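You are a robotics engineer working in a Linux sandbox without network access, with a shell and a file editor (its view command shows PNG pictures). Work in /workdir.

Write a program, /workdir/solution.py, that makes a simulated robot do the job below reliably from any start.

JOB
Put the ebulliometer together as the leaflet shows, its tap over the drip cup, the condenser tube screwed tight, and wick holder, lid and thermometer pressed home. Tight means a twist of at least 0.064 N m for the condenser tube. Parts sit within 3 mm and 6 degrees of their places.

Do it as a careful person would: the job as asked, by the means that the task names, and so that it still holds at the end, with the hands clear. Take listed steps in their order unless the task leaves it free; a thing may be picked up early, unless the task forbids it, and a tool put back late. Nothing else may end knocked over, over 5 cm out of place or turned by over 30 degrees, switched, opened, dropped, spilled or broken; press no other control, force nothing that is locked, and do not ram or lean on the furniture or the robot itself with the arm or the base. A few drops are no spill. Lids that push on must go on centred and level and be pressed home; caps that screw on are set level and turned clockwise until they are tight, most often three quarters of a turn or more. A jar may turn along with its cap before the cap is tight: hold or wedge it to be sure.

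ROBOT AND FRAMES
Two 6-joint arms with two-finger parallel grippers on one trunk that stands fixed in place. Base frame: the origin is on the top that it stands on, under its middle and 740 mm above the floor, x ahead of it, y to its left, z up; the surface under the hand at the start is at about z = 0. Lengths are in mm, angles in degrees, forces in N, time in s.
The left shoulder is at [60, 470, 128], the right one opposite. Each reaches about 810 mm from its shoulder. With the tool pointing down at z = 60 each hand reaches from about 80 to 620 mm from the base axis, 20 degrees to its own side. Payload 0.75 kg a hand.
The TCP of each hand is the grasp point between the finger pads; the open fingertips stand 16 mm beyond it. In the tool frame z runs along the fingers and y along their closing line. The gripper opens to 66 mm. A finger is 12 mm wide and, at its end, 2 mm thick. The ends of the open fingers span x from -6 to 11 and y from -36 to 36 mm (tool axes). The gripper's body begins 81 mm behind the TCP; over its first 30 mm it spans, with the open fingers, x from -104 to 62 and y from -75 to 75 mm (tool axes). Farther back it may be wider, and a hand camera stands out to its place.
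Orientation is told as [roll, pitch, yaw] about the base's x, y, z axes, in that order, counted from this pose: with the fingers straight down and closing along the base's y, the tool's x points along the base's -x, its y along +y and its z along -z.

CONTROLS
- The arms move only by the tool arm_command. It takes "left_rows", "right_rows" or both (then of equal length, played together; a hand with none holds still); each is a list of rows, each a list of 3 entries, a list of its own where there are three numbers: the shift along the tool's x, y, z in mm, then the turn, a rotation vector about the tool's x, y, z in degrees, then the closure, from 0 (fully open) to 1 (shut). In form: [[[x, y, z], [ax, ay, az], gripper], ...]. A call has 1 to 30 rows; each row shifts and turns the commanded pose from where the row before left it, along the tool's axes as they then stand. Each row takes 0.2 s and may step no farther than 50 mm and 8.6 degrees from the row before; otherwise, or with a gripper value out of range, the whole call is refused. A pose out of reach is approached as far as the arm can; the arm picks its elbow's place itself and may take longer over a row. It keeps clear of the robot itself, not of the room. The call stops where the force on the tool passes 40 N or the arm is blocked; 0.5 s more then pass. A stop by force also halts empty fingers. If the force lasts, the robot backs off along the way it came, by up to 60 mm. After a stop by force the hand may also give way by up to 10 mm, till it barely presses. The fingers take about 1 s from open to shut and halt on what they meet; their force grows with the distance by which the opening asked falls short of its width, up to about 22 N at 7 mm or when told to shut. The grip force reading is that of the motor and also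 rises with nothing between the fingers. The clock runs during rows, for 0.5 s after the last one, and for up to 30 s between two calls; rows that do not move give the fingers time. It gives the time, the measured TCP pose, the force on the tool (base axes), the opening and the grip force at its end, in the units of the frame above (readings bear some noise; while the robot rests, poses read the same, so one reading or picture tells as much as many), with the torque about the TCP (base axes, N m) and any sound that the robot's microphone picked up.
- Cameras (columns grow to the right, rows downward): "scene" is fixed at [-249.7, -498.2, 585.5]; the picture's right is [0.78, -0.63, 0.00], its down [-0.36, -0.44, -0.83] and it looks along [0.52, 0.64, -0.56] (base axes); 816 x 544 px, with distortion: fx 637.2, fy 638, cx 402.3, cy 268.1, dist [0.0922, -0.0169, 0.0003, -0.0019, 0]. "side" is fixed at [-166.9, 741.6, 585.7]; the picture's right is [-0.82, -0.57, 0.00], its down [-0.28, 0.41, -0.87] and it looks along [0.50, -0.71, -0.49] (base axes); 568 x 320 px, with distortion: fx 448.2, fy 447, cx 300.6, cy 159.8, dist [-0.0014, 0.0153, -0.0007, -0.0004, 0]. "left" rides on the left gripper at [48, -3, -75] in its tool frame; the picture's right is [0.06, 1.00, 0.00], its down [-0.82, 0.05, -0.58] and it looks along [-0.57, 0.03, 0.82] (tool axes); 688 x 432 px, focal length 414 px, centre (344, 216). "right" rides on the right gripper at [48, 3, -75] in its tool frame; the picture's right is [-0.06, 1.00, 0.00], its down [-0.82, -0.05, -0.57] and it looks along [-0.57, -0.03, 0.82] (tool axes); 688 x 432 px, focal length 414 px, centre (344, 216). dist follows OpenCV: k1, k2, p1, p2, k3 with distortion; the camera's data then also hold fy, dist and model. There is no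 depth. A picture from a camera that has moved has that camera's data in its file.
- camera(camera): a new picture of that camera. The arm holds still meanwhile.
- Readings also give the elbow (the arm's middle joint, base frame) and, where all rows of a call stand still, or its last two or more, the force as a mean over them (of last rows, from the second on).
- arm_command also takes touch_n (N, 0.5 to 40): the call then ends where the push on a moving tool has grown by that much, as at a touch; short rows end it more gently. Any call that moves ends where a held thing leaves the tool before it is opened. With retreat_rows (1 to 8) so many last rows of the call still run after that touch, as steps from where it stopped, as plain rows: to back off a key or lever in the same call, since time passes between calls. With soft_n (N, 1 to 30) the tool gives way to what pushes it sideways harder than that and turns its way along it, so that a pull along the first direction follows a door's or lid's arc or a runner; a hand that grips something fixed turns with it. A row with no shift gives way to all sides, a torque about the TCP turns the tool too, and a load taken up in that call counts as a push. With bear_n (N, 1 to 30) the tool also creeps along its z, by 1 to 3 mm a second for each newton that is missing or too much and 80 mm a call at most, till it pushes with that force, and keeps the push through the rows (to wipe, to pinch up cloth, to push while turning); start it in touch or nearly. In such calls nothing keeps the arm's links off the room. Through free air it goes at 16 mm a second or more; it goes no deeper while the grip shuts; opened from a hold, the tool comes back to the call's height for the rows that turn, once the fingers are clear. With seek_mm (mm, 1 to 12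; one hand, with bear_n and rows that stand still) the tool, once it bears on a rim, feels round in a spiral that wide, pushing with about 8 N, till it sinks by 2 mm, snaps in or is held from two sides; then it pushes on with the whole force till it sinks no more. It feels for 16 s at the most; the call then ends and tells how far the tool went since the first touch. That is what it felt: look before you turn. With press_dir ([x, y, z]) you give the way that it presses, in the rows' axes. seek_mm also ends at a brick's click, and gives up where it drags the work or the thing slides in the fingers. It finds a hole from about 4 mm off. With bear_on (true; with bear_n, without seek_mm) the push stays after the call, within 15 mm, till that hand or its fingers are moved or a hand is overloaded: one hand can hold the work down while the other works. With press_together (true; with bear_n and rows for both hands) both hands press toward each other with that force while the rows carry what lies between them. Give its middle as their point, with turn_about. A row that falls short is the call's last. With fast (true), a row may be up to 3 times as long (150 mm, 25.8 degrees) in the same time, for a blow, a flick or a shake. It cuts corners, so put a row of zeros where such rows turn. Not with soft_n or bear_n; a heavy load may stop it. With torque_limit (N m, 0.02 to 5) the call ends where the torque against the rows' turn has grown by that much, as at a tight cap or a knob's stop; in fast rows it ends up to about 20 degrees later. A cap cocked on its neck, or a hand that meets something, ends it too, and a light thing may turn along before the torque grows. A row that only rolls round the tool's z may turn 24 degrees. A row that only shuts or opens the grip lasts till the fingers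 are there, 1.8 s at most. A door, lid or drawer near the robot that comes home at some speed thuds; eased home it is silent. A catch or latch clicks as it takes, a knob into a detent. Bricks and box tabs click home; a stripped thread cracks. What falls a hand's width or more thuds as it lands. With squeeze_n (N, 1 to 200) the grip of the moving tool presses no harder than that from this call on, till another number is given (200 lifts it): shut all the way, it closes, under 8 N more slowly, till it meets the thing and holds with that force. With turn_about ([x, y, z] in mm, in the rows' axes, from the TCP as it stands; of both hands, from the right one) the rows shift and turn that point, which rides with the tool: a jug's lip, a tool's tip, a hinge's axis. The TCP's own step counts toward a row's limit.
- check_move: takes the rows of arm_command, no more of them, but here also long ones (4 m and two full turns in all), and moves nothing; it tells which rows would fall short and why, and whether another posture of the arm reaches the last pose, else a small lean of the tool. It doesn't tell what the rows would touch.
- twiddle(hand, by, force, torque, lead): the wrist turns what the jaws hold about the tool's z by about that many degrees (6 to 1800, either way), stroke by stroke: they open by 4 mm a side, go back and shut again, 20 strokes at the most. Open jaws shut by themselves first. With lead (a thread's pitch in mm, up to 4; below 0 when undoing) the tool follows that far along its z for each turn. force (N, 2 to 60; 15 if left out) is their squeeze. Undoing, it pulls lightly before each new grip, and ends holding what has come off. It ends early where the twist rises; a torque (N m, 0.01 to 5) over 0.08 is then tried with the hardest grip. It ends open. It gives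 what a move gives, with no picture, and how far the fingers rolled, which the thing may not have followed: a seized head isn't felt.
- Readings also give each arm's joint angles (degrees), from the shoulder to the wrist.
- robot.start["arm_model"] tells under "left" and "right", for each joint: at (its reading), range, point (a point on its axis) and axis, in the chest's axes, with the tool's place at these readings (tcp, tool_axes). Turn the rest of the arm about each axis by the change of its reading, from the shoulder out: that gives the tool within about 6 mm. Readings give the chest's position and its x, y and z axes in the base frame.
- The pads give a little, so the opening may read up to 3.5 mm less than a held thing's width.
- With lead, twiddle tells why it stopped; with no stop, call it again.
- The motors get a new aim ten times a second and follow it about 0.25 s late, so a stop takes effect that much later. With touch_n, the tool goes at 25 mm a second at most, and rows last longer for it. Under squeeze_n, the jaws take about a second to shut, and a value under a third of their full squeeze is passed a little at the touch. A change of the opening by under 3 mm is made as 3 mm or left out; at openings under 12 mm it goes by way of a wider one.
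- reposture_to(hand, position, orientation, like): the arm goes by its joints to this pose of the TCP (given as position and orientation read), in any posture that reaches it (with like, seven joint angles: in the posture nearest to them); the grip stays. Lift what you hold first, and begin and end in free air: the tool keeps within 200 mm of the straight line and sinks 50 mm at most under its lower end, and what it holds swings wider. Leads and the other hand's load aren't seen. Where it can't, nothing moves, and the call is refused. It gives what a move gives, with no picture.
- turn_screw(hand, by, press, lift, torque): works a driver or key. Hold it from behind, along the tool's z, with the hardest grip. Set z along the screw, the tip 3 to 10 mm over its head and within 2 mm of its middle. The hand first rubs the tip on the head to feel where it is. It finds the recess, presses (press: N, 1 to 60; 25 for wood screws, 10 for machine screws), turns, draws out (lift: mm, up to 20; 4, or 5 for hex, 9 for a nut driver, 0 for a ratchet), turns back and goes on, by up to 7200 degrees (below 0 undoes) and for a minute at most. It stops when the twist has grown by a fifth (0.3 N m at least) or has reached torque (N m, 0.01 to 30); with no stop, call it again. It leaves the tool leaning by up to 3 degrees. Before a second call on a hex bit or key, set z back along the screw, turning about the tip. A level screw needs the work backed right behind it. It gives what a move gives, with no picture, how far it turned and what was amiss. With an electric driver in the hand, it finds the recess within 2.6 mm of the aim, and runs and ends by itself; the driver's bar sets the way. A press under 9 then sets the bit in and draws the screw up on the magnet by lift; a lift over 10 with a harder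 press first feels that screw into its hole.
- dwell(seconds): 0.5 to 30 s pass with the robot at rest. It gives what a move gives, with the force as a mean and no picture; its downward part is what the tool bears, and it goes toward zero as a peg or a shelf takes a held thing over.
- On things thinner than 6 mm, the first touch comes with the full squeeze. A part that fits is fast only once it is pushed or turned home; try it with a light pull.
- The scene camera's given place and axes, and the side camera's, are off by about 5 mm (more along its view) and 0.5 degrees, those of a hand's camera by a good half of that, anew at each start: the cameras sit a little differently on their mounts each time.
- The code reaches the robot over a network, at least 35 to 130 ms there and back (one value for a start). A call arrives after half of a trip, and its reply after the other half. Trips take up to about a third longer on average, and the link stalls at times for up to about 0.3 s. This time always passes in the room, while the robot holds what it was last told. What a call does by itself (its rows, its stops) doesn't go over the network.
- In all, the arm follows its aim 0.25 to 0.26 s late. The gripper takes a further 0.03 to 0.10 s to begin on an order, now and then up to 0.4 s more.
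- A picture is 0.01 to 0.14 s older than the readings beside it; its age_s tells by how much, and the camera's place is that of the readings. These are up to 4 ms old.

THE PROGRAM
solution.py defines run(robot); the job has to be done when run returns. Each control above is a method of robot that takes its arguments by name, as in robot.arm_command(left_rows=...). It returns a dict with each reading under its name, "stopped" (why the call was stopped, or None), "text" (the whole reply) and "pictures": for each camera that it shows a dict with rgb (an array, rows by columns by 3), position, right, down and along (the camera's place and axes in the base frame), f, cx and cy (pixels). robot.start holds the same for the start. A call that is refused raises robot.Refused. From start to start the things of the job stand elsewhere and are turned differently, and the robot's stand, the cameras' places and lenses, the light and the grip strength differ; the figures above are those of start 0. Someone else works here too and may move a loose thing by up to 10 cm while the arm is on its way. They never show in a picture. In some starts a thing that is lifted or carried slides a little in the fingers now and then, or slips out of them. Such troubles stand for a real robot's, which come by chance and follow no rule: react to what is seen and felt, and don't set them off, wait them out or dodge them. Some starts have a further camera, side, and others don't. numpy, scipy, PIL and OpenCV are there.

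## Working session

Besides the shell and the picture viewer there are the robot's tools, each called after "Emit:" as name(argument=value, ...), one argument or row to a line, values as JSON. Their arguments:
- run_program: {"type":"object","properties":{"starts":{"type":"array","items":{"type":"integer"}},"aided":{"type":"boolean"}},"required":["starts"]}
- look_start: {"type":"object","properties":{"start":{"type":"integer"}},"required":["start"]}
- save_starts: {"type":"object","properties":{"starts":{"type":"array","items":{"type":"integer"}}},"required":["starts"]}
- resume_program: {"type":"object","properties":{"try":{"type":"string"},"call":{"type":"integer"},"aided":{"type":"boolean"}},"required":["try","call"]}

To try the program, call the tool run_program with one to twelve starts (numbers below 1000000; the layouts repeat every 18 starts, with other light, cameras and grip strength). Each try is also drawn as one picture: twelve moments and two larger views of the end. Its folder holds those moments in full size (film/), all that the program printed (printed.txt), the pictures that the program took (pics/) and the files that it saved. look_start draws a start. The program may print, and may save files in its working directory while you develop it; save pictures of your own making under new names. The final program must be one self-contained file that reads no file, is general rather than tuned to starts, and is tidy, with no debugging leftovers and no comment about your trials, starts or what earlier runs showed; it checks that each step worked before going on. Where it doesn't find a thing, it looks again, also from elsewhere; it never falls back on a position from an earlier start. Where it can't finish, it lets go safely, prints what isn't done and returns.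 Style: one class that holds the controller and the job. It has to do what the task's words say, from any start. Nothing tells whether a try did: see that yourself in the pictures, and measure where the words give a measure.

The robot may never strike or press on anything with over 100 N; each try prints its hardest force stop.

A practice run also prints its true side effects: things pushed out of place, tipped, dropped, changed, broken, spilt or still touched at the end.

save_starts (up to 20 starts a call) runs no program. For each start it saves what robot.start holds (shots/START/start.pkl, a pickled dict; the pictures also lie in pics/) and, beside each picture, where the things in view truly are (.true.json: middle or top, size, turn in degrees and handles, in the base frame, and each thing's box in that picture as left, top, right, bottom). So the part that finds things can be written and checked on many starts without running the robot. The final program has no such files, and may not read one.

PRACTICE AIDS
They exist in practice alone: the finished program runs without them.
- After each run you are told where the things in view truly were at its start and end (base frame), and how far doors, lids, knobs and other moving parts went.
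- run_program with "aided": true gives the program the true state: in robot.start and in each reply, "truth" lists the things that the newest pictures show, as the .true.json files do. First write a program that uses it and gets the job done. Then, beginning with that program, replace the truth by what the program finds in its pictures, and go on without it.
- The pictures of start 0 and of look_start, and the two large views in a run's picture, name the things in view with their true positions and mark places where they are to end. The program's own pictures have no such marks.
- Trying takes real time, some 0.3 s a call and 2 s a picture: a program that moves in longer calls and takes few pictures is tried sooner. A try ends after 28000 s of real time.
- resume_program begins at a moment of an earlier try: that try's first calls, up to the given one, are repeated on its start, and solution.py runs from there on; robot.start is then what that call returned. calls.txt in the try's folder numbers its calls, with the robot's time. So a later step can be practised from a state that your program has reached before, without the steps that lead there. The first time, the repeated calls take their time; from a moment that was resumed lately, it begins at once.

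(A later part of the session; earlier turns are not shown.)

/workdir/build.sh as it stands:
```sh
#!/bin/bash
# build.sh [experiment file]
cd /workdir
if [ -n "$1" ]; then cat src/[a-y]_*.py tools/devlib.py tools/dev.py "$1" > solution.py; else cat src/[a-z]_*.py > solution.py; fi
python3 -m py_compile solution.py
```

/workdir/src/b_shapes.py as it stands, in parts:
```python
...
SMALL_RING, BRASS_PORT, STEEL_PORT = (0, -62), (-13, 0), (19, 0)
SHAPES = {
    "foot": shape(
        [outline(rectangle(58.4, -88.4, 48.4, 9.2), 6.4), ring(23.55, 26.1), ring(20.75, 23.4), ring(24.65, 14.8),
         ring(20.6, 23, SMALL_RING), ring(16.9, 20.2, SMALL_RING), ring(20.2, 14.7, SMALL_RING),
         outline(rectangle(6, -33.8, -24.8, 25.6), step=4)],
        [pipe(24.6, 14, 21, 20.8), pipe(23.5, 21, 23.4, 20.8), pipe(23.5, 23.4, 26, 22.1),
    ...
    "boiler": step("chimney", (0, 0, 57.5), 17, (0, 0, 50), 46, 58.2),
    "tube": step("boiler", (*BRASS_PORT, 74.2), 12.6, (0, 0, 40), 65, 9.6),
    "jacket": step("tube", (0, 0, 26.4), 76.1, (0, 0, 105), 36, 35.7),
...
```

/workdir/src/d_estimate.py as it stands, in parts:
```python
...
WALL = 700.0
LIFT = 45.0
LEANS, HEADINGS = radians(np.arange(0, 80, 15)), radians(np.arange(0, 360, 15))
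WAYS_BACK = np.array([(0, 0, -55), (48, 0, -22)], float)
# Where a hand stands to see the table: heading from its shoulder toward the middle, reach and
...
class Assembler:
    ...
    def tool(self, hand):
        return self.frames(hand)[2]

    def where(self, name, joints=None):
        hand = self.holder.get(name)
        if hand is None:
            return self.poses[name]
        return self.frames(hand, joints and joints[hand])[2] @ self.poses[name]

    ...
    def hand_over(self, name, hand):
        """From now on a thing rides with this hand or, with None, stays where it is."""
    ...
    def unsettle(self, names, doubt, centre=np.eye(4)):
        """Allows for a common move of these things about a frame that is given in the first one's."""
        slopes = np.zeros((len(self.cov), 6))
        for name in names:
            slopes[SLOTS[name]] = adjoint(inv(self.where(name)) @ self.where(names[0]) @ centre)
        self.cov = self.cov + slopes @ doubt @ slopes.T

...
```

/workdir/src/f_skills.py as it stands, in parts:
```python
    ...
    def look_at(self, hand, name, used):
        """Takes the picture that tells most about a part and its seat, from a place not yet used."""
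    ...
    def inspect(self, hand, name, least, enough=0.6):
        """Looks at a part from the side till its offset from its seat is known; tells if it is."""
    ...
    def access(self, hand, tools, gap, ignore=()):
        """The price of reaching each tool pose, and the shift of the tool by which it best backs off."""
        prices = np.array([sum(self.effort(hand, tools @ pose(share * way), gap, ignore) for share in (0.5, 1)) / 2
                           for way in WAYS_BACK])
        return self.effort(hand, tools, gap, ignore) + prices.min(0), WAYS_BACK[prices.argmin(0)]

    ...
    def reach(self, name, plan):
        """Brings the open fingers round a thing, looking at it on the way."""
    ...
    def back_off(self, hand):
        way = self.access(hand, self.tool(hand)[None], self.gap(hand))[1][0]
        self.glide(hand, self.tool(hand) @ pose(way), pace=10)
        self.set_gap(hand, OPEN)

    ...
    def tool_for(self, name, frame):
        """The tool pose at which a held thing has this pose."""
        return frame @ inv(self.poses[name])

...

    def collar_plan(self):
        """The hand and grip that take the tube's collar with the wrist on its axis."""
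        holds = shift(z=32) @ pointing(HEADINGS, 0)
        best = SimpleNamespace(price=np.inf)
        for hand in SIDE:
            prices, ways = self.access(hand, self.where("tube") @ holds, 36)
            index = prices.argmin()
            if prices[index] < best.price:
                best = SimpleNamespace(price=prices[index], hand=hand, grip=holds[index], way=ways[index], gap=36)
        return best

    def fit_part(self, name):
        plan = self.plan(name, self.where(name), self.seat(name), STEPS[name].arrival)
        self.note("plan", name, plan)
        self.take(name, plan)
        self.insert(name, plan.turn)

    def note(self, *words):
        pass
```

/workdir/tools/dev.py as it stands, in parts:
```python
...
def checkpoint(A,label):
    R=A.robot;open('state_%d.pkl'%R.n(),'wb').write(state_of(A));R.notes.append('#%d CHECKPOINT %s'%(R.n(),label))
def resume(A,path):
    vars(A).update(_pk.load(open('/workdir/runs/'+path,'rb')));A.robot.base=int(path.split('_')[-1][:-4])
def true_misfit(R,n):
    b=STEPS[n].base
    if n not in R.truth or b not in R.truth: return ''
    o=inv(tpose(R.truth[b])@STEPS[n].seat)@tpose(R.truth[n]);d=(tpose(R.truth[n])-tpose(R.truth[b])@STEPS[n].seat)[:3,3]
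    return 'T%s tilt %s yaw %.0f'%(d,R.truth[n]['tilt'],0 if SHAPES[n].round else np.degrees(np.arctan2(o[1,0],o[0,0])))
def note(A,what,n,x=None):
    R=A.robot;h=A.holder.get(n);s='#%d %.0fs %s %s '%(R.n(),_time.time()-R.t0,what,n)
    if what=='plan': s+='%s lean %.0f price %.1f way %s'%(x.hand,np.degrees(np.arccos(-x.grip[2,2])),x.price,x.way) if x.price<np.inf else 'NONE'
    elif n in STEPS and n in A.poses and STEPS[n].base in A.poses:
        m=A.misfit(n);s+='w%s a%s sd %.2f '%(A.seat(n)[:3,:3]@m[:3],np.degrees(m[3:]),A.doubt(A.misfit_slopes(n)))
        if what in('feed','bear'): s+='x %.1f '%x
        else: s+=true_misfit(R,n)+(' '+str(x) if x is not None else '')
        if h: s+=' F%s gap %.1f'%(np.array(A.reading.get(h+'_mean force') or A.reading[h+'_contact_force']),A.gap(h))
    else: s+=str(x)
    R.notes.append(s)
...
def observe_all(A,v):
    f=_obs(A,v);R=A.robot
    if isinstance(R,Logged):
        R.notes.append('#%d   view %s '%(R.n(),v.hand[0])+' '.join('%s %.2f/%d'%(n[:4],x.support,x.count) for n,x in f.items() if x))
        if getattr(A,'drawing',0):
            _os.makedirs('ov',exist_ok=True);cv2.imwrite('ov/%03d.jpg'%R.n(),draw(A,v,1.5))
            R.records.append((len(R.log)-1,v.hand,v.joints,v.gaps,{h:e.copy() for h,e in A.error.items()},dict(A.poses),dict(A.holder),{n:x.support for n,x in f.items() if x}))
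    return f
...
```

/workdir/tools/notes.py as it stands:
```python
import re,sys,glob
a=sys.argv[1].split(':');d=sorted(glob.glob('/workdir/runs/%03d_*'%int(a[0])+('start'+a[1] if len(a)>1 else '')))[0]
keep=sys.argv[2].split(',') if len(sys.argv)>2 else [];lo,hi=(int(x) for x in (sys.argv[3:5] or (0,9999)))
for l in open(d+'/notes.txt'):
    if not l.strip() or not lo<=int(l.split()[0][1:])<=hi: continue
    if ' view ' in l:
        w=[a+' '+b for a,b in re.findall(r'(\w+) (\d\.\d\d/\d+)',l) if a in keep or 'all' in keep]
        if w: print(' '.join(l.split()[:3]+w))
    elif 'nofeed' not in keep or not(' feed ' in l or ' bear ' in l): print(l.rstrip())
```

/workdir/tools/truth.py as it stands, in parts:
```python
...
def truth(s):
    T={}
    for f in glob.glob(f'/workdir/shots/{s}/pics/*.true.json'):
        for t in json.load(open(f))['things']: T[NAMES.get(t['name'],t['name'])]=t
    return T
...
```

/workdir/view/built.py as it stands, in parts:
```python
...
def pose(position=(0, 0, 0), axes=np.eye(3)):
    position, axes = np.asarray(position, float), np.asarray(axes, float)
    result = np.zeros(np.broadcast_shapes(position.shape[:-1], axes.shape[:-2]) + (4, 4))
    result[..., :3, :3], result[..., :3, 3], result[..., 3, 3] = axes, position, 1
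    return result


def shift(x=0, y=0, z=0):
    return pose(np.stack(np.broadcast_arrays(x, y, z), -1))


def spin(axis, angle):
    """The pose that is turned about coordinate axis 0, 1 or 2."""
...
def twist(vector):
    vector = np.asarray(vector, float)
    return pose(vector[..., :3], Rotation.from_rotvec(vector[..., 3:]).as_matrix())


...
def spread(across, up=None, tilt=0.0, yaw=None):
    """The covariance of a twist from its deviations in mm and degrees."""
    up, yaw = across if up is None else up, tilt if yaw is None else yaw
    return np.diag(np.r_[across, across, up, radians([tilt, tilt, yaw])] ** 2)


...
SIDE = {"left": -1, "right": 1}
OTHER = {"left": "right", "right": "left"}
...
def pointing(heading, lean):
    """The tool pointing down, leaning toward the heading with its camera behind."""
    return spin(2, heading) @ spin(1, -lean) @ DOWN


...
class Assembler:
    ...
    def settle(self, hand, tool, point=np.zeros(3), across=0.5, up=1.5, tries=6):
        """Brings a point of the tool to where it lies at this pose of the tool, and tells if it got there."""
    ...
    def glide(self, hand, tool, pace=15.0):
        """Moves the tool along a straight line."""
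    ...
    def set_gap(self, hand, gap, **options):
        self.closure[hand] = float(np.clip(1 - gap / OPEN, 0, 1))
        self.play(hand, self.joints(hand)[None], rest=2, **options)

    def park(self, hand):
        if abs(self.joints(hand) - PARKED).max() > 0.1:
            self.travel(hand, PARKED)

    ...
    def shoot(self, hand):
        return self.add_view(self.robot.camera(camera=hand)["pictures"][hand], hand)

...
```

View /workdir/view/a.png

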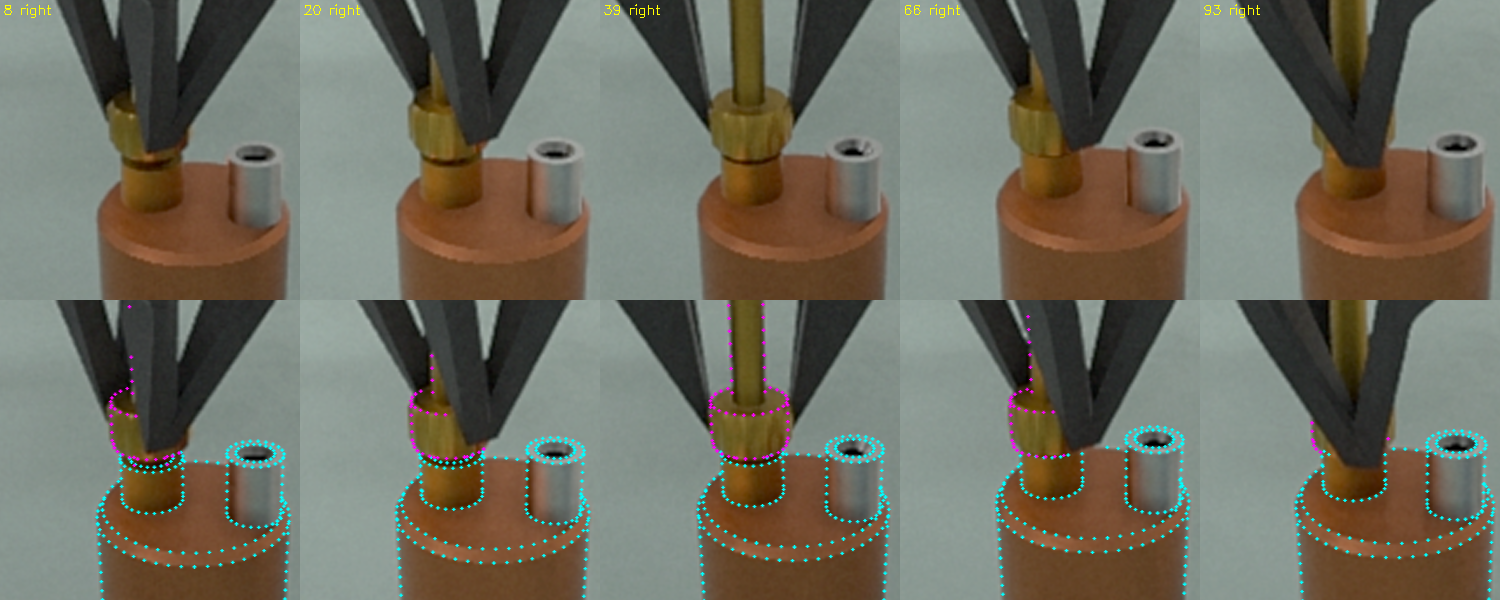

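```bash
cd /workdir; python3 - <<'EOF'
p='src/f_skills.py';s=open(p).read()
old=s[s.index('    def collar_plan(self'):s.index('    def fit_part(self')]
new='''    # ------------------------------------------------------------ screwing

    def collar_plan(self):
        """The hand and grip that take the tube's collar with the wrist on its axis."""
        holds = COLLAR @ pointing(HEADINGS, 0)
        best = SimpleNamespace(price=np.inf)
        for hand in SIDE:
            prices, ways = self.access(hand, self.where("tube") @ holds, COLLAR_GAP)
            index = prices.argmin()
            if prices[index] < best.price:
                best = SimpleNamespace(price=prices[index], hand=hand, grip=holds[index], way=ways[index], gap=COLLAR_GAP)
        return best

    def roll(self, hand, angle, rows, sink=0.0, **options):
        """Turns the wrist clockwise by so many degrees. Gives the twist that it then bears."""
        row = [[0, 0, sink / rows], [0, 0, angle / rows], self.closure[hand]]
        self.reading = self.robot.arm_command(**{hand + "_rows": [row] * rows}, **options)
        return -np.dot(self.reading[hand + "_ft_torque"], self.tool(hand)[:3, 2])

    def wrist(self, hand):
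        return SIDE[hand] * self.reading[hand + "_joint angles"][-1]

    def wind(self, hand, angle):
        """Turns the open fingers round the collar to this angle of the wrist."""
        self.set_gap(hand, COLLAR_GAP)
        self.roll(hand, angle - self.wrist(hand), int(abs(angle - self.wrist(hand)) / 23) + 1)

    def track_boiler(self, hand):
        """Sees where the turning has taken tube, boiler and chimney."""
        self.unsettle(["tube"], spread(0.3, 1, 0.7, 0))
        self.unsettle(["boiler", "tube"], spread(0.6, 0.1, 0.2, 4))
        self.unsettle(["chimney", "boiler", "tube"], spread(0.6, 0.1, 0.2, 2))
        self.observe_all(self.shoot(hand))

    def tighten(self, hand):
        """Turns the collar, stroke by stroke, till it bears the twist. Ends with the collar in the fingers."""
        idle = 0.04
        for _ in range(8):
            self.wind(hand, -135)
            self.track_boiler(OTHER[hand])
            collar = self.where("tube") @ COLLAR
            self.settle(hand, pose(collar[:3, 3], self.tool(hand)[:3, :3]), shift(z=12)[:3, 3], 1.2, 1.5, 3)
            self.set_gap(hand, 0, squeeze_n=200)
            twisting = self.roll(hand, 270, 30, 0.75 * PITCH, torque_limit=0.12)
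            self.note("stroke", "tube", (twisting, self.wrist(hand)))
            if not self.reading["stopped"] and twisting < idle + 0.07:
                idle = (idle + twisting) / 2
                continue
            for _ in range(8):
                if twisting > idle + TIGHT:
                    return True
                twisting = self.roll(hand, 3.5, 1)
                self.note("snug", "tube", (twisting, self.wrist(hand)))
        return False

    def turn_back(self, hand):
        """Brings chimney and boiler, which have turned along, back in line with the foot."""
        other = OTHER[hand]
        self.roll(hand, -3, 1)
        self.track_boiler(other)
        for name in ("tube", "boiler"):
            self.hand_over(name, hand)
        for yaw in (SLOT_PLAY, 0, 0, 0):
            now = self.where("boiler")
            turn = np.arctan2(*(inv(self.where("foot")) @ now)[1::-1, 0])
            self.note("back", "boiler", np.degrees(turn))
            if abs(yaw - turn) < radians(1.5):
                break
            self.glide(hand, self.tool_for("boiler", now @ spin(2, yaw - turn)))
            self.track_boiler(other)
        for name in ("tube", "boiler"):
            self.hand_over(name, None)

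    def screw_tube(self):
        plan = self.collar_plan()
        self.note("plan", "tube", plan)
        self.reach("tube", plan)
        hand, wrist = plan.hand, self.wrist(plan.hand)
        self.look_at(OTHER[hand], "tube", [])
        if not self.tighten(hand):
            raise RuntimeError("the tube does not get tight")
        self.turn_back(hand)
        self.wind(hand, wrist)
        self.back_off(hand)
        self.track_boiler(OTHER[hand])
        self.inspect(OTHER[hand], "tube", 1)
        for name in ("chimney", "boiler", "tube"):
            self.note("screwed", name)

'''
s=s.replace(old,new)
open(p,'w').write(s)
p='src/d_estimate.py';s=open(p).read()
s=s.replace('''LIFT = 45.0
''','''LIFT = 45.0
COLLAR, COLLAR_GAP, PITCH, TIGHT, SLOT_PLAY = shift(z=31.5), 32.0, 1.5, 0.15, radians(7)
''')
open(p,'w').write(s)
p='src/b_shapes.py';s=open(p).read()
s=s.replace("(*BRASS_PORT, 74.2), 12.6","(*BRASS_PORT, 74.6), 12.6")
open(p,'w').write(s)
p='tools/dev.py';s=open(p).read()
s=s.replace("""    return 'T%s tilt %s yaw %.0f'%(d,R.truth[n]['tilt'],0 if SHAPES[n].round else np.degrees(np.arctan2(o[1,0],o[0,0])))""","""    return 'T%s tilt %s yaw %.0f'%(d,R.truth[n]['tilt'],np.degrees(np.arctan2(o[1,0],o[0,0])))""")
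s=s.replace("(' '+str(x) if x is not None else '')","(' '+(x if isinstance(x,str) else str(np.round(x,2).tolist())) if x is not None else '')")
open(p,'w').write(s)
EOF
cat > exp/e4.py <<'EOF'
def experiment(A,R):
    resume(A,'012_start1/state_348.pkl')
    A.screw_tube()
    for n in ['jacket','lid','thermometer']:
        checkpoint(A,n);A.fit_part(n)
    for h in SIDE: A.park(h)
    checkpoint(A,'end')
EOF
./build.sh exp/e4.py
```

```text
(no output)
```

Emit:
resume_program(
  try="012_start1",
  call=348,
  aided=true,
)

```text
start 1: the program ran to its end; ended at 839 s after 269 calls; force stops 0; side effects: none; picture: runs/015_start1/film.png
truly, at the start (base frame, mm): ebulliometer foot middle [266.0, -19.0, 13.0], turned -29.0 degrees; spirit lamp middle [238.0, 314.0, 17.0], turned -177.0 degrees; slotted chimney middle [199.0, 225.0, 38.0], turned 56.0 degrees; copper boiler middle [352.0, 179.0, 47.0], turned -91.0 degrees; cooling jacket middle [101.0, -90.0, 31.0], turned -5.0 degrees; drip cup middle [443.0, 99.0, 19.0], turned -134.0 degrees; wick holder middle [377.0, -225.0, 38.0], turned -85.0 degrees; condenser tube middle [383.0, -289.0, 74.0], turned -85.0 degrees; jacket lid middle [426.0, -133.0, 7.0], turned -74.0 degrees; thermometer middle [389.0, -354.0, 105.0], turned -85.0 degrees; thermometer holder middle [383.0, -289.0, 17.0], turned -85.0 degrees; ebulliometer leaflet middle [598.0, 13.0, 133.0], turned -94.0 degrees
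truly, at the end (base frame, mm): ebulliometer foot middle [266.0, -19.0, 13.0], turned -29.0 degrees; spirit lamp middle [275.0, -3.0, 32.0], turned -88.0 degrees; slotted chimney middle [277.0, -2.0, 53.0], turned -30.0 degrees; copper boiler middle [269.0, -18.0, 119.0], turned -27.0 degrees; cooling jacket middle [266.0, 3.0, 204.0], turned -36.0 degrees; drip cup middle [247.0, -57.0, 34.0], turned -161.0 degrees; condenser tube middle [265.0, 3.0, 199.0], turned 79.0 degrees; jacket lid middle [266.0, 3.0, 234.0], turned -96.0 degrees; thermometer middle [294.0, -12.0, 236.0], turned -86.0 degrees; thermometer holder middle [382.0, -289.0, 17.0], turned -85.0 degrees
```

```bash
cd /workdir; python3 tools/notes.py 15 jack,lid,ther
```

```text
#348 0s plan tube left lean 0 price 15.8 way [ 48.   0. -22.]
#351 view l lid 0.89/73 jack 0.66/75
#359 view l lid 0.91/42 jack 0.26/17
#370 39s stroke tube w[-0.2 -0.2  4.5] a[-0.4 -0.2  0. ] sd 0.73 T[ 0.7 -0.4  4.4] tilt 0 yaw -154 [0.0, 135.0]
#378 59s stroke tube w[-0.3 -0.2  3.5] a[-0.9 -0.3  0. ] sd 0.82 T[-1.3  0.6  2.4] tilt 1 yaw -62 [0.07, 135.2]
#384 77s stroke tube w[-0.3 -0.3  2.3] a[-1.1 -0.5  0. ] sd 0.87 T[0.3 1.7 1.4] tilt 1 yaw 32 [0.03, 134.9]
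#390 94s stroke tube w[-0.2 -0.4  1.2] a[-1.3 -0.6  0. ] sd 0.92 T[-0.1 -0.3  0.4] tilt 0 yaw 125 [0.06, 134.6]
#395 STOP stopped in row 3 (left hand): the torque grew by the amount asked; the commanded pose is now the measured one HEARD None
#395 103s stroke tube w[-0.2 -0.6  0.2] a[-1.4 -0.7  0. ] sd 0.95 T[-0.1 -0.3  0.4] tilt 0 yaw 106 [-0.02, -114.4]
#396 105s snug tube w[-0.2 -0.6  0.2] a[-1.4 -0.7  0. ] sd 0.95 T[-0.1 -0.3  0.4] tilt 0 yaw 105 [0.29, -113.3]
#398 107s back boiler w[ 0.8 -0.7 -0.7] a[-0.1 -0.3 -5.9] sd 0.90 T[ 0.6 -1.6 -0.5] tilt 0 yaw -8 -12.83 F[-3.1  6.4 -3.8] gap 22.2
#400 111s back boiler w[-1.4 -0.7  0.1] a[-0.3  0.   6.9] sd 0.97 T[-1.4 -1.4  0.5] tilt 0 yaw 7 3.62 F[-5.5 11.  -6.7] gap 22.2
#402 113s back boiler w[-0.6 -1.1  0.2] a[-0.3 -0.1  3.3] sd 0.97 T[-0.5 -1.7  0.5] tilt 0 yaw 4 0.69 F[ 3.4 -6.3  1.1] gap 22.2
#410 view r jack 0.78/94
#412 view r jack 0.77/114
#414 view r jack 0.84/49
#416 134s screwed chimney w[ 1.1 -1.6  0.5] a[ 0.   0.1 -2.4] sd 0.40 T[ 1.3 -0.5  0.3] tilt 0 yaw -1
#416 134s screwed boiler w[-0.2 -0.8 -0.2] a[-0.  -0.1  5.1] sd 0.44 T[-0.5 -1.7 -0.5] tilt 0 yaw 4
#416 134s screwed tube w[ 0.2  0.1 -0.1] a[0.2 0.  0. ] sd 0.60 T[0.2 0.  0.4] tilt 0 yaw 105
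#416 CHECKPOINT jacket
#416 134s plan jacket right lean 45 price 1.9 way [  0.   0. -55.]
#420 view r jack 0.85/86
#426 view r jack 0.83/96
#433 view r jack 0.82/73
#435 view l jack 0.81/68
#435 166s arrived jacket w[ 4.7  0.6 96.6] a[-0.6 -1.6  0. ] sd 1.01 T[ 5.   2.  95.6] tilt 1 yaw -116 F[6.6 7.  3.9] gap 34.8
#437 view l jack 0.85/71
#440 view l jack 0.53/70 lid 0.87/56 ther 0.57/131
#442 view l jack 0.61/73 ther 0.56/75
#444 view l jack 0.84/69 lid 0.87/69 ther 0.58/73
#446 view l jack 0.76/67 lid 0.91/34 ther 0.48/87
#448 view l jack 0.76/64
#448 192s hover jacket w[-1.2  0.6 88.1] a[-0.2  0.5  0. ] sd 0.70 T[-2.   0.  87.6] tilt 1 yaw -115 F[2.7 5.7 1.3] gap 34.8
#449 193s feed jacket w[-0.9  0.6 86.3] a[-0.1  0.2  0. ] sd 0.70 x 1.2  F[-4.6 -5.9 -4.6] gap 34.8
#450 194s feed jacket w[ 0.4  0.1 85.2] a[0.4 0.2 0. ] sd 0.69 x 3.1  F[0.4 1.1 2.5] gap 34.8
#451 195s feed jacket w[ 0.5  0.2 84.1] a[0.3 0.1 0. ] sd 0.69 x 5.0  F[-1.  -0.1  2.4] gap 34.8
#452 196s feed jacket w[-0.  -0.3 81.9] a[ 0.2 -0.2  0. ] sd 0.69 x 5.8  F[0.6 1.4 1.5] gap 34.8
#453 197s feed jacket w[ 0.2  0.1 76.5] a[-0.4 -0.2  0. ] sd 0.69 x 3.4  F[1.6 4.5 3. ] gap 34.8
#454 199s feed jacket w[ 1.   0.3 71.8] a[ 0.1 -0.   0. ] sd 0.68 x 1.7  F[4.6 6.  2.6] gap 34.8
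#455 200s feed jacket w[ 0.9  0.4 68. ] a[ 0.  -0.2  0. ] sd 0.68 x 0.9  F[6.6 7.1 2.8] gap 34.8
#456 202s feed jacket w[ 0.9  0.1 58.9] a[ 0.  -0.3  0. ] sd 0.67 x 0.0  F[7.  9.2 2.7] gap 34.8
#457 203s feed jacket w[ 0.8  0.6 53. ] a[-0.  -0.2  0. ] sd 0.67 x 1.1  F[6.  6.7 2.8] gap 34.8
#458 204s feed jacket w[ 0.6  0.8 46. ] a[ 0.  -0.1  0. ] sd 0.67 x 1.1  F[6.1 7.2 1.5] gap 34.8
#459 205s feed jacket w[ 0.3  0.7 38.6] a[-0.1 -0.1  0. ] sd 0.66 x 0.7  F[4.9 7.3 2.2] gap 34.8
#460 206s feed jacket w[ 0.9  0.2 33.5] a[ 0.2 -0.2  0. ] sd 0.66 x 2.7  F[3.6 4.8 1.7] gap 34.8
#461 207s feed jacket w[ 0.2  0.7 26.2] a[0.1 0.  0. ] sd 0.66 x 2.3  F[2.9 3.8 2.1] gap 34.8
#462 208s feed jacket w[-0.6  0.3 19.7] a[0.  0.1 0. ] sd 0.66 x 2.8  F[1.8 1.8 2.8] gap 34.8
#463 209s feed jacket w[-0.5  0.6 13.9] a[0.1 0.3 0. ] sd 0.66 x 4.0  F[0.8 0.3 1.8] gap 34.8
#464 211s feed jacket w[-0.7  0.7 12. ] a[0.1 0.4 0. ] sd 0.66 x 5.1  F[ 0.7 -0.8  3. ] gap 34.8
#465 212s feed jacket w[-0.6  0.6  7.8] a[0.1 0.4 0. ] sd 0.66 x 3.9  F[0.8 0.8 3.5] gap 34.8
#466 214s feed jacket w[-0.1  1.   5.1] a[0.  0.4 0. ] sd 0.66 x 4.2  F[0.7 0.6 2.5] gap 34.8
#467 216s feed jacket w[-0.4  0.6  1.6] a[0.  0.3 0. ] sd 0.66 x 3.7  F[ 0.2 -1.7  0.9] gap 34.8
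#468 217s feed jacket w[-0.5  0.6  0.5] a[0.  0.2 0. ] sd 0.66 x 5.6  F[-0.8 -1.9  3. ] gap 34.8
#469 218s feed jacket w[-0.6  2.2  0.7] a[-0.2  0.5  0. ] sd 0.66 x 8.8  F[1.3 0.5 8. ] gap 34.8
#470 220s bear jacket w[-0.4  2.2  0.6] a[-0.4  0.7  0. ] sd 0.66 x 8.0  F[0.8 1.  7.7] gap 34.8
#471 view l jack 0.70/74
#471 221s fed jacket w[-0.4  1.7  0.3] a[-0.5  0.6  0. ] sd 0.95 T[-1.   0.  -0.4] tilt 1 yaw -114 F[0.8 1.  7.7] gap 34.8
#472 223s bear jacket w[0.4 2.6 0.4] a[-0.6  0.8  0. ] sd 0.95 x 2.0  F[1.4 2.1 4.9] gap 34.8
#473 225s bear jacket w[0.7 2.6 0.4] a[-0.4  0.9  0. ] sd 0.95 x 0.0  F[2.8 4.  0.6] gap 34.8
#478 view l jack 0.73/97
#481 view l lid 0.89/78 jack 0.71/113 ther 0.53/130
#483 view l jack 0.71/112 lid 0.92/88
#485 view l jack 0.75/112 lid 0.92/79
#487 view l jack 0.76/111
#489 view l jack 0.61/82
#489 246s released jacket w[ 0.2  0.8 -0.2] a[-0.1  0.3  0. ] sd 0.67 T[ 0.   1.  -0.4] tilt 0 yaw -115
#489 CHECKPOINT lid
#489 246s plan lid right lean 30 price 3.5 way [  0.   0. -55.]
#493 view r lid 0.95/87
#501 view r lid 0.95/87
#508 view r jack 0.63/27 lid 0.75/67
#510 view l lid 0.76/65 jack 0.54/112 ther 0.69/67
#510 275s arrived lid w[ 0.5  3.3 46. ] a[-0.1 -1.1  0. ] sd 0.77 T[ 0.  3. 46.] tilt 1 yaw -59 F[3.7 9.8 4.1] gap 42.0
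#512 view l lid 0.75/61 jack 0.52/112 ther 0.68/49
#514 view l lid 0.71/67 jack 0.52/112 ther 0.65/51
#517 view l lid 0.68/53 jack 0.74/112 ther 0.55/92
#519 view l lid 0.62/51 jack 0.71/112
#521 view l lid 0.77/48 jack 0.61/112 ther 0.67/46
#523 view l lid 0.56/47 jack 0.59/113
#523 298s hover lid w[ 0.9 -0.1 35.7] a[-0.5  0.4  0. ] sd 0.68 T[ 1. -1. 35.] tilt 1 yaw -60 F[2.1 6.3 2.1] gap 42.0
#524 299s feed lid w[-0.8  0.7 35.6] a[0.  0.2 0. ] sd 0.69 x 2.9  F[2.8 7.3 3.3] gap 42.0
#525 300s feed lid w[ 0.6 -0.4 31.5] a[ 0.2 -0.2  0. ] sd 0.68 x 1.8  F[1.8 7.3 4. ] gap 42.0
#526 302s feed lid w[ 0.1  0.4 28.1] a[0.1 0.  0. ] sd 0.68 x 1.4  F[2.2 8.7 4. ] gap 42.0
#527 303s feed lid w[ 0.5  0.  23.2] a[ 0.  -0.2  0. ] sd 0.68 x 0.0  F[4.2 9.1 4.3] gap 42.0
#528 305s feed lid w[ 0.1  0.1 18.3] a[-0.1 -0.1  0. ] sd 0.68 x 0.0  F[ 3.7 10.8  4. ] gap 42.0
#529 306s feed lid w[-0.   0.1 15. ] a[-0.2 -0.   0. ] sd 0.68 x 0.0  F[ 3.2 11.2  3.3] gap 42.0
#530 307s feed lid w[ 0.5  0.5 10.7] a[-0.1  0.2  0. ] sd 0.67 x 2.7  F[2.5 9.3 3.5] gap 42.0
#531 308s feed lid w[0.5 0.4 7.4] a[-0.1  0.2  0. ] sd 0.67 x 2.4  F[3.4 9.  2.5] gap 42.0
#532 310s feed lid w[0.1 0.7 4.4] a[-0.2  0.3  0. ] sd 0.67 x 2.4  F[2.5 8.4 3. ] gap 42.0
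#533 312s feed lid w[0.1 0.6 3.2] a[-0.3  0.3  0. ] sd 0.67 x 4.2  F[2.4 8.6 3.9] gap 42.0
#534 313s feed lid w[0.  0.9 2.9] a[-0.2  0.7  0. ] sd 0.67 x 6.9  F[2.3 7.8 5.8] gap 42.0
#535 316s bear lid w[-0.1  2.3  2.9] a[-0.   1.1  0. ] sd 0.67 x 8.0  F[1.9 5.1 6. ] gap 42.0
#536 view l lid 0.62/43 jack 0.66/46
#536 317s fed lid w[-0.4  1.8  3.1] a[-0.5  0.5  0. ] sd 1.01 T[0. 1. 2.] tilt 1 yaw -59 F[1.9 5.1 6. ] gap 42.0
#537 320s bear lid w[-0.5  1.8  2.8] a[-0.3  0.4  0. ] sd 1.01 x 12.0  F[ 1.3  2.2 10. ] gap 42.0
#538 STOP None HEARD snap
#538 322s bear lid w[-0.1  1.1  1.6] a[-0.5  0.3  0. ] sd 1.00 x 16.0  F[-0.5 -4.5 10.3] gap 42.0
#539 view l lid 0.69/40 jack 0.68/45
#539 323s pressed lid w[-0.4  0.7  1.8] a[-0.8 -0.6  0. ] sd 1.11 T[0. 0. 1.] tilt 0 yaw -59 F[-0.5 -4.5 10.3] gap 42.0
#540 326s bear lid w[-0.2 -0.2  1.9] a[-0.9 -0.8  0. ] sd 1.11 x 2.0  F[-2.  -3.5  2. ] gap 42.0
#541 328s bear lid w[0.  0.3 1.9] a[-0.6 -0.8  0. ] sd 1.11 x 0.0  F[1.6 4.3 6.7] gap 42.0
#546 view l jack 0.68/45 lid 0.51/78
#549 view l jack 0.92/47 lid 0.72/79 ther 0.74/78
#551 view l jack 0.90/46 lid 0.80/79
#553 view l jack 0.78/47 lid 0.80/80
#555 view l jack 0.91/45 lid 0.77/79 ther 0.71/62
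#557 view l jack 0.91/45 lid 0.68/79
#557 348s released lid w[-0.3 -0.1  1.4] a[ 0.1 -0.3  0. ] sd 0.70 T[0. 0. 1.] tilt 0 yaw -60
#557 CHECKPOINT thermometer
#557 348s plan thermometer right lean 45 price 1.7 way [ 48.   0. -22.]
#561 view r jack 0.61/58 lid 0.73/58 ther 0.78/98
#569 view r jack 0.86/27 lid 0.82/32 ther 0.84/60
#576 view r lid 0.92/26 ther 0.69/42
#579 view l jack 0.80/47 lid 0.77/79 ther 0.63/93
#579 384s arrived thermometer w[ 25.5 -16.8  37.1] a[-0.9 -1.2  0. ] sd 0.69 T[ 25.4 -14.5  36.6] tilt 1 yaw -59 F[-0.7 -1.1 -1. ] gap 5.2
#581 view l ther 0.70/53 jack 0.77/47 lid 0.75/79
#585 view l ther 0.54/84 jack 0.78/49 lid 0.82/55
#587 view l ther 0.52/85 jack 0.88/48 lid 0.83/52
#587 410s hover thermometer w[ 3.1 -0.8 28.1] a[ 0.2 -0.2  0. ] sd 0.57 T[ 2.4 -0.5 28.6] tilt 0 yaw -59 F[5.  5.5 1.4] gap 5.2
#588 411s feed thermometer w[ 1.2  0.9 26.2] a[0.3 0.  0. ] sd 0.57 x 1.1  F[1.5 2.1 1.8] gap 5.2
#589 413s feed thermometer w[-0.1  1.5 22.9] a[0.2 0.  0. ] sd 0.57 x 0.8  F[2.1 2.2 3.7] gap 5.2
#590 414s feed thermometer w[ 0.1 -1.1 19.4] a[-0.1  0.   0. ] sd 0.57 x 0.3  F[2.3 4.2 3.2] gap 5.2
#591 416s feed thermometer w[-0.4 -0.8 15.6] a[-0.2  0.1  0. ] sd 0.57 x 0.0  F[3.8 3.3 2.4] gap 5.2
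#592 417s feed thermometer w[-0.1 -0.2 13.4] a[0. 0. 0.] sd 0.57 x 0.8  F[4.7 6.5 5.6] gap 5.2
#593 419s feed thermometer w[-0.   0.2 12.9] a[0.3 0.  0. ] sd 0.57 x 3.3  F[4.7 6.  5.8] gap 5.2
#594 422s bear thermometer w[ 0.8  0.3 12.5] a[0.5 0.1 0. ] sd 0.57 x 8.0  F[-1.9 -1.4  1.3] gap 5.2
#595 view l jack 0.68/48 lid 0.83/50 ther 0.60/91
#595 423s fed thermometer w[ 0.8 -2.3 12.2] a[-0.4 -0.5  0. ] sd 1.63 T[ 0.5 -1.  13.6] tilt 1 yaw -60 F[-1.9 -1.4  1.3] gap 5.2
#596 426s bear thermometer w[ 0.5 -4.1  6. ] a[-1.3 -1.   0. ] sd 1.63 x 12.0  F[2.  3.2 7.7] gap 5.5
#597 428s bear thermometer w[ 0.3 -3.1  3.4] a[-1.  -0.3  0. ] sd 1.63 x 16.0  F[ 1.7  2.2 16.8] gap 5.5
#598 STOP None HEARD snap
#598 431s bear thermometer w[ 0.5 -3.2 -0.5] a[-1.1 -0.5  0. ] sd 1.63 x 20.0  F[ 1.8  2.3 18.7] gap 5.5
#599 view l jack 0.89/48 lid 0.82/50 ther 0.63/78
#599 431s pressed thermometer w[ 0.2 -2.1 -0.8] a[-0.4 -0.   0. ] sd 1.80 T[0.5 0.  0.6] tilt 0 yaw -60 F[ 1.8  2.3 18.7] gap 5.5
#600 435s bear thermometer w[ 0.7 -1.6 -0.7] a[-0.2  0.   0. ] sd 1.80 x 2.0  F[-1.9 -2.4 -1.3] gap 5.5
#601 438s bear thermometer w[ 0.6 -1.6 -0.7] a[-0.2  0.   0. ] sd 1.80 x 0.0  F[-1.3 -0.7  0.1] gap 5.5
#606 view l jack 0.88/49 lid 0.80/50 ther 0.62/89
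#609 view l jack 0.80/49 lid 0.75/44 ther 0.62/73
#611 view l jack 0.80/46 lid 0.92/79 ther 0.68/67
#613 view l jack 0.90/45 lid 0.81/80 ther 0.65/85
#615 view l jack 0.89/44 lid 0.83/79 ther 0.58/55
#615 462s released thermometer w[ 0.2  0.1 -0.1] a[0.3 0.2 0. ] sd 0.56 T[ 0.4 -0.5  0.6] tilt 0 yaw -59
#617 CHECKPOINT end
```

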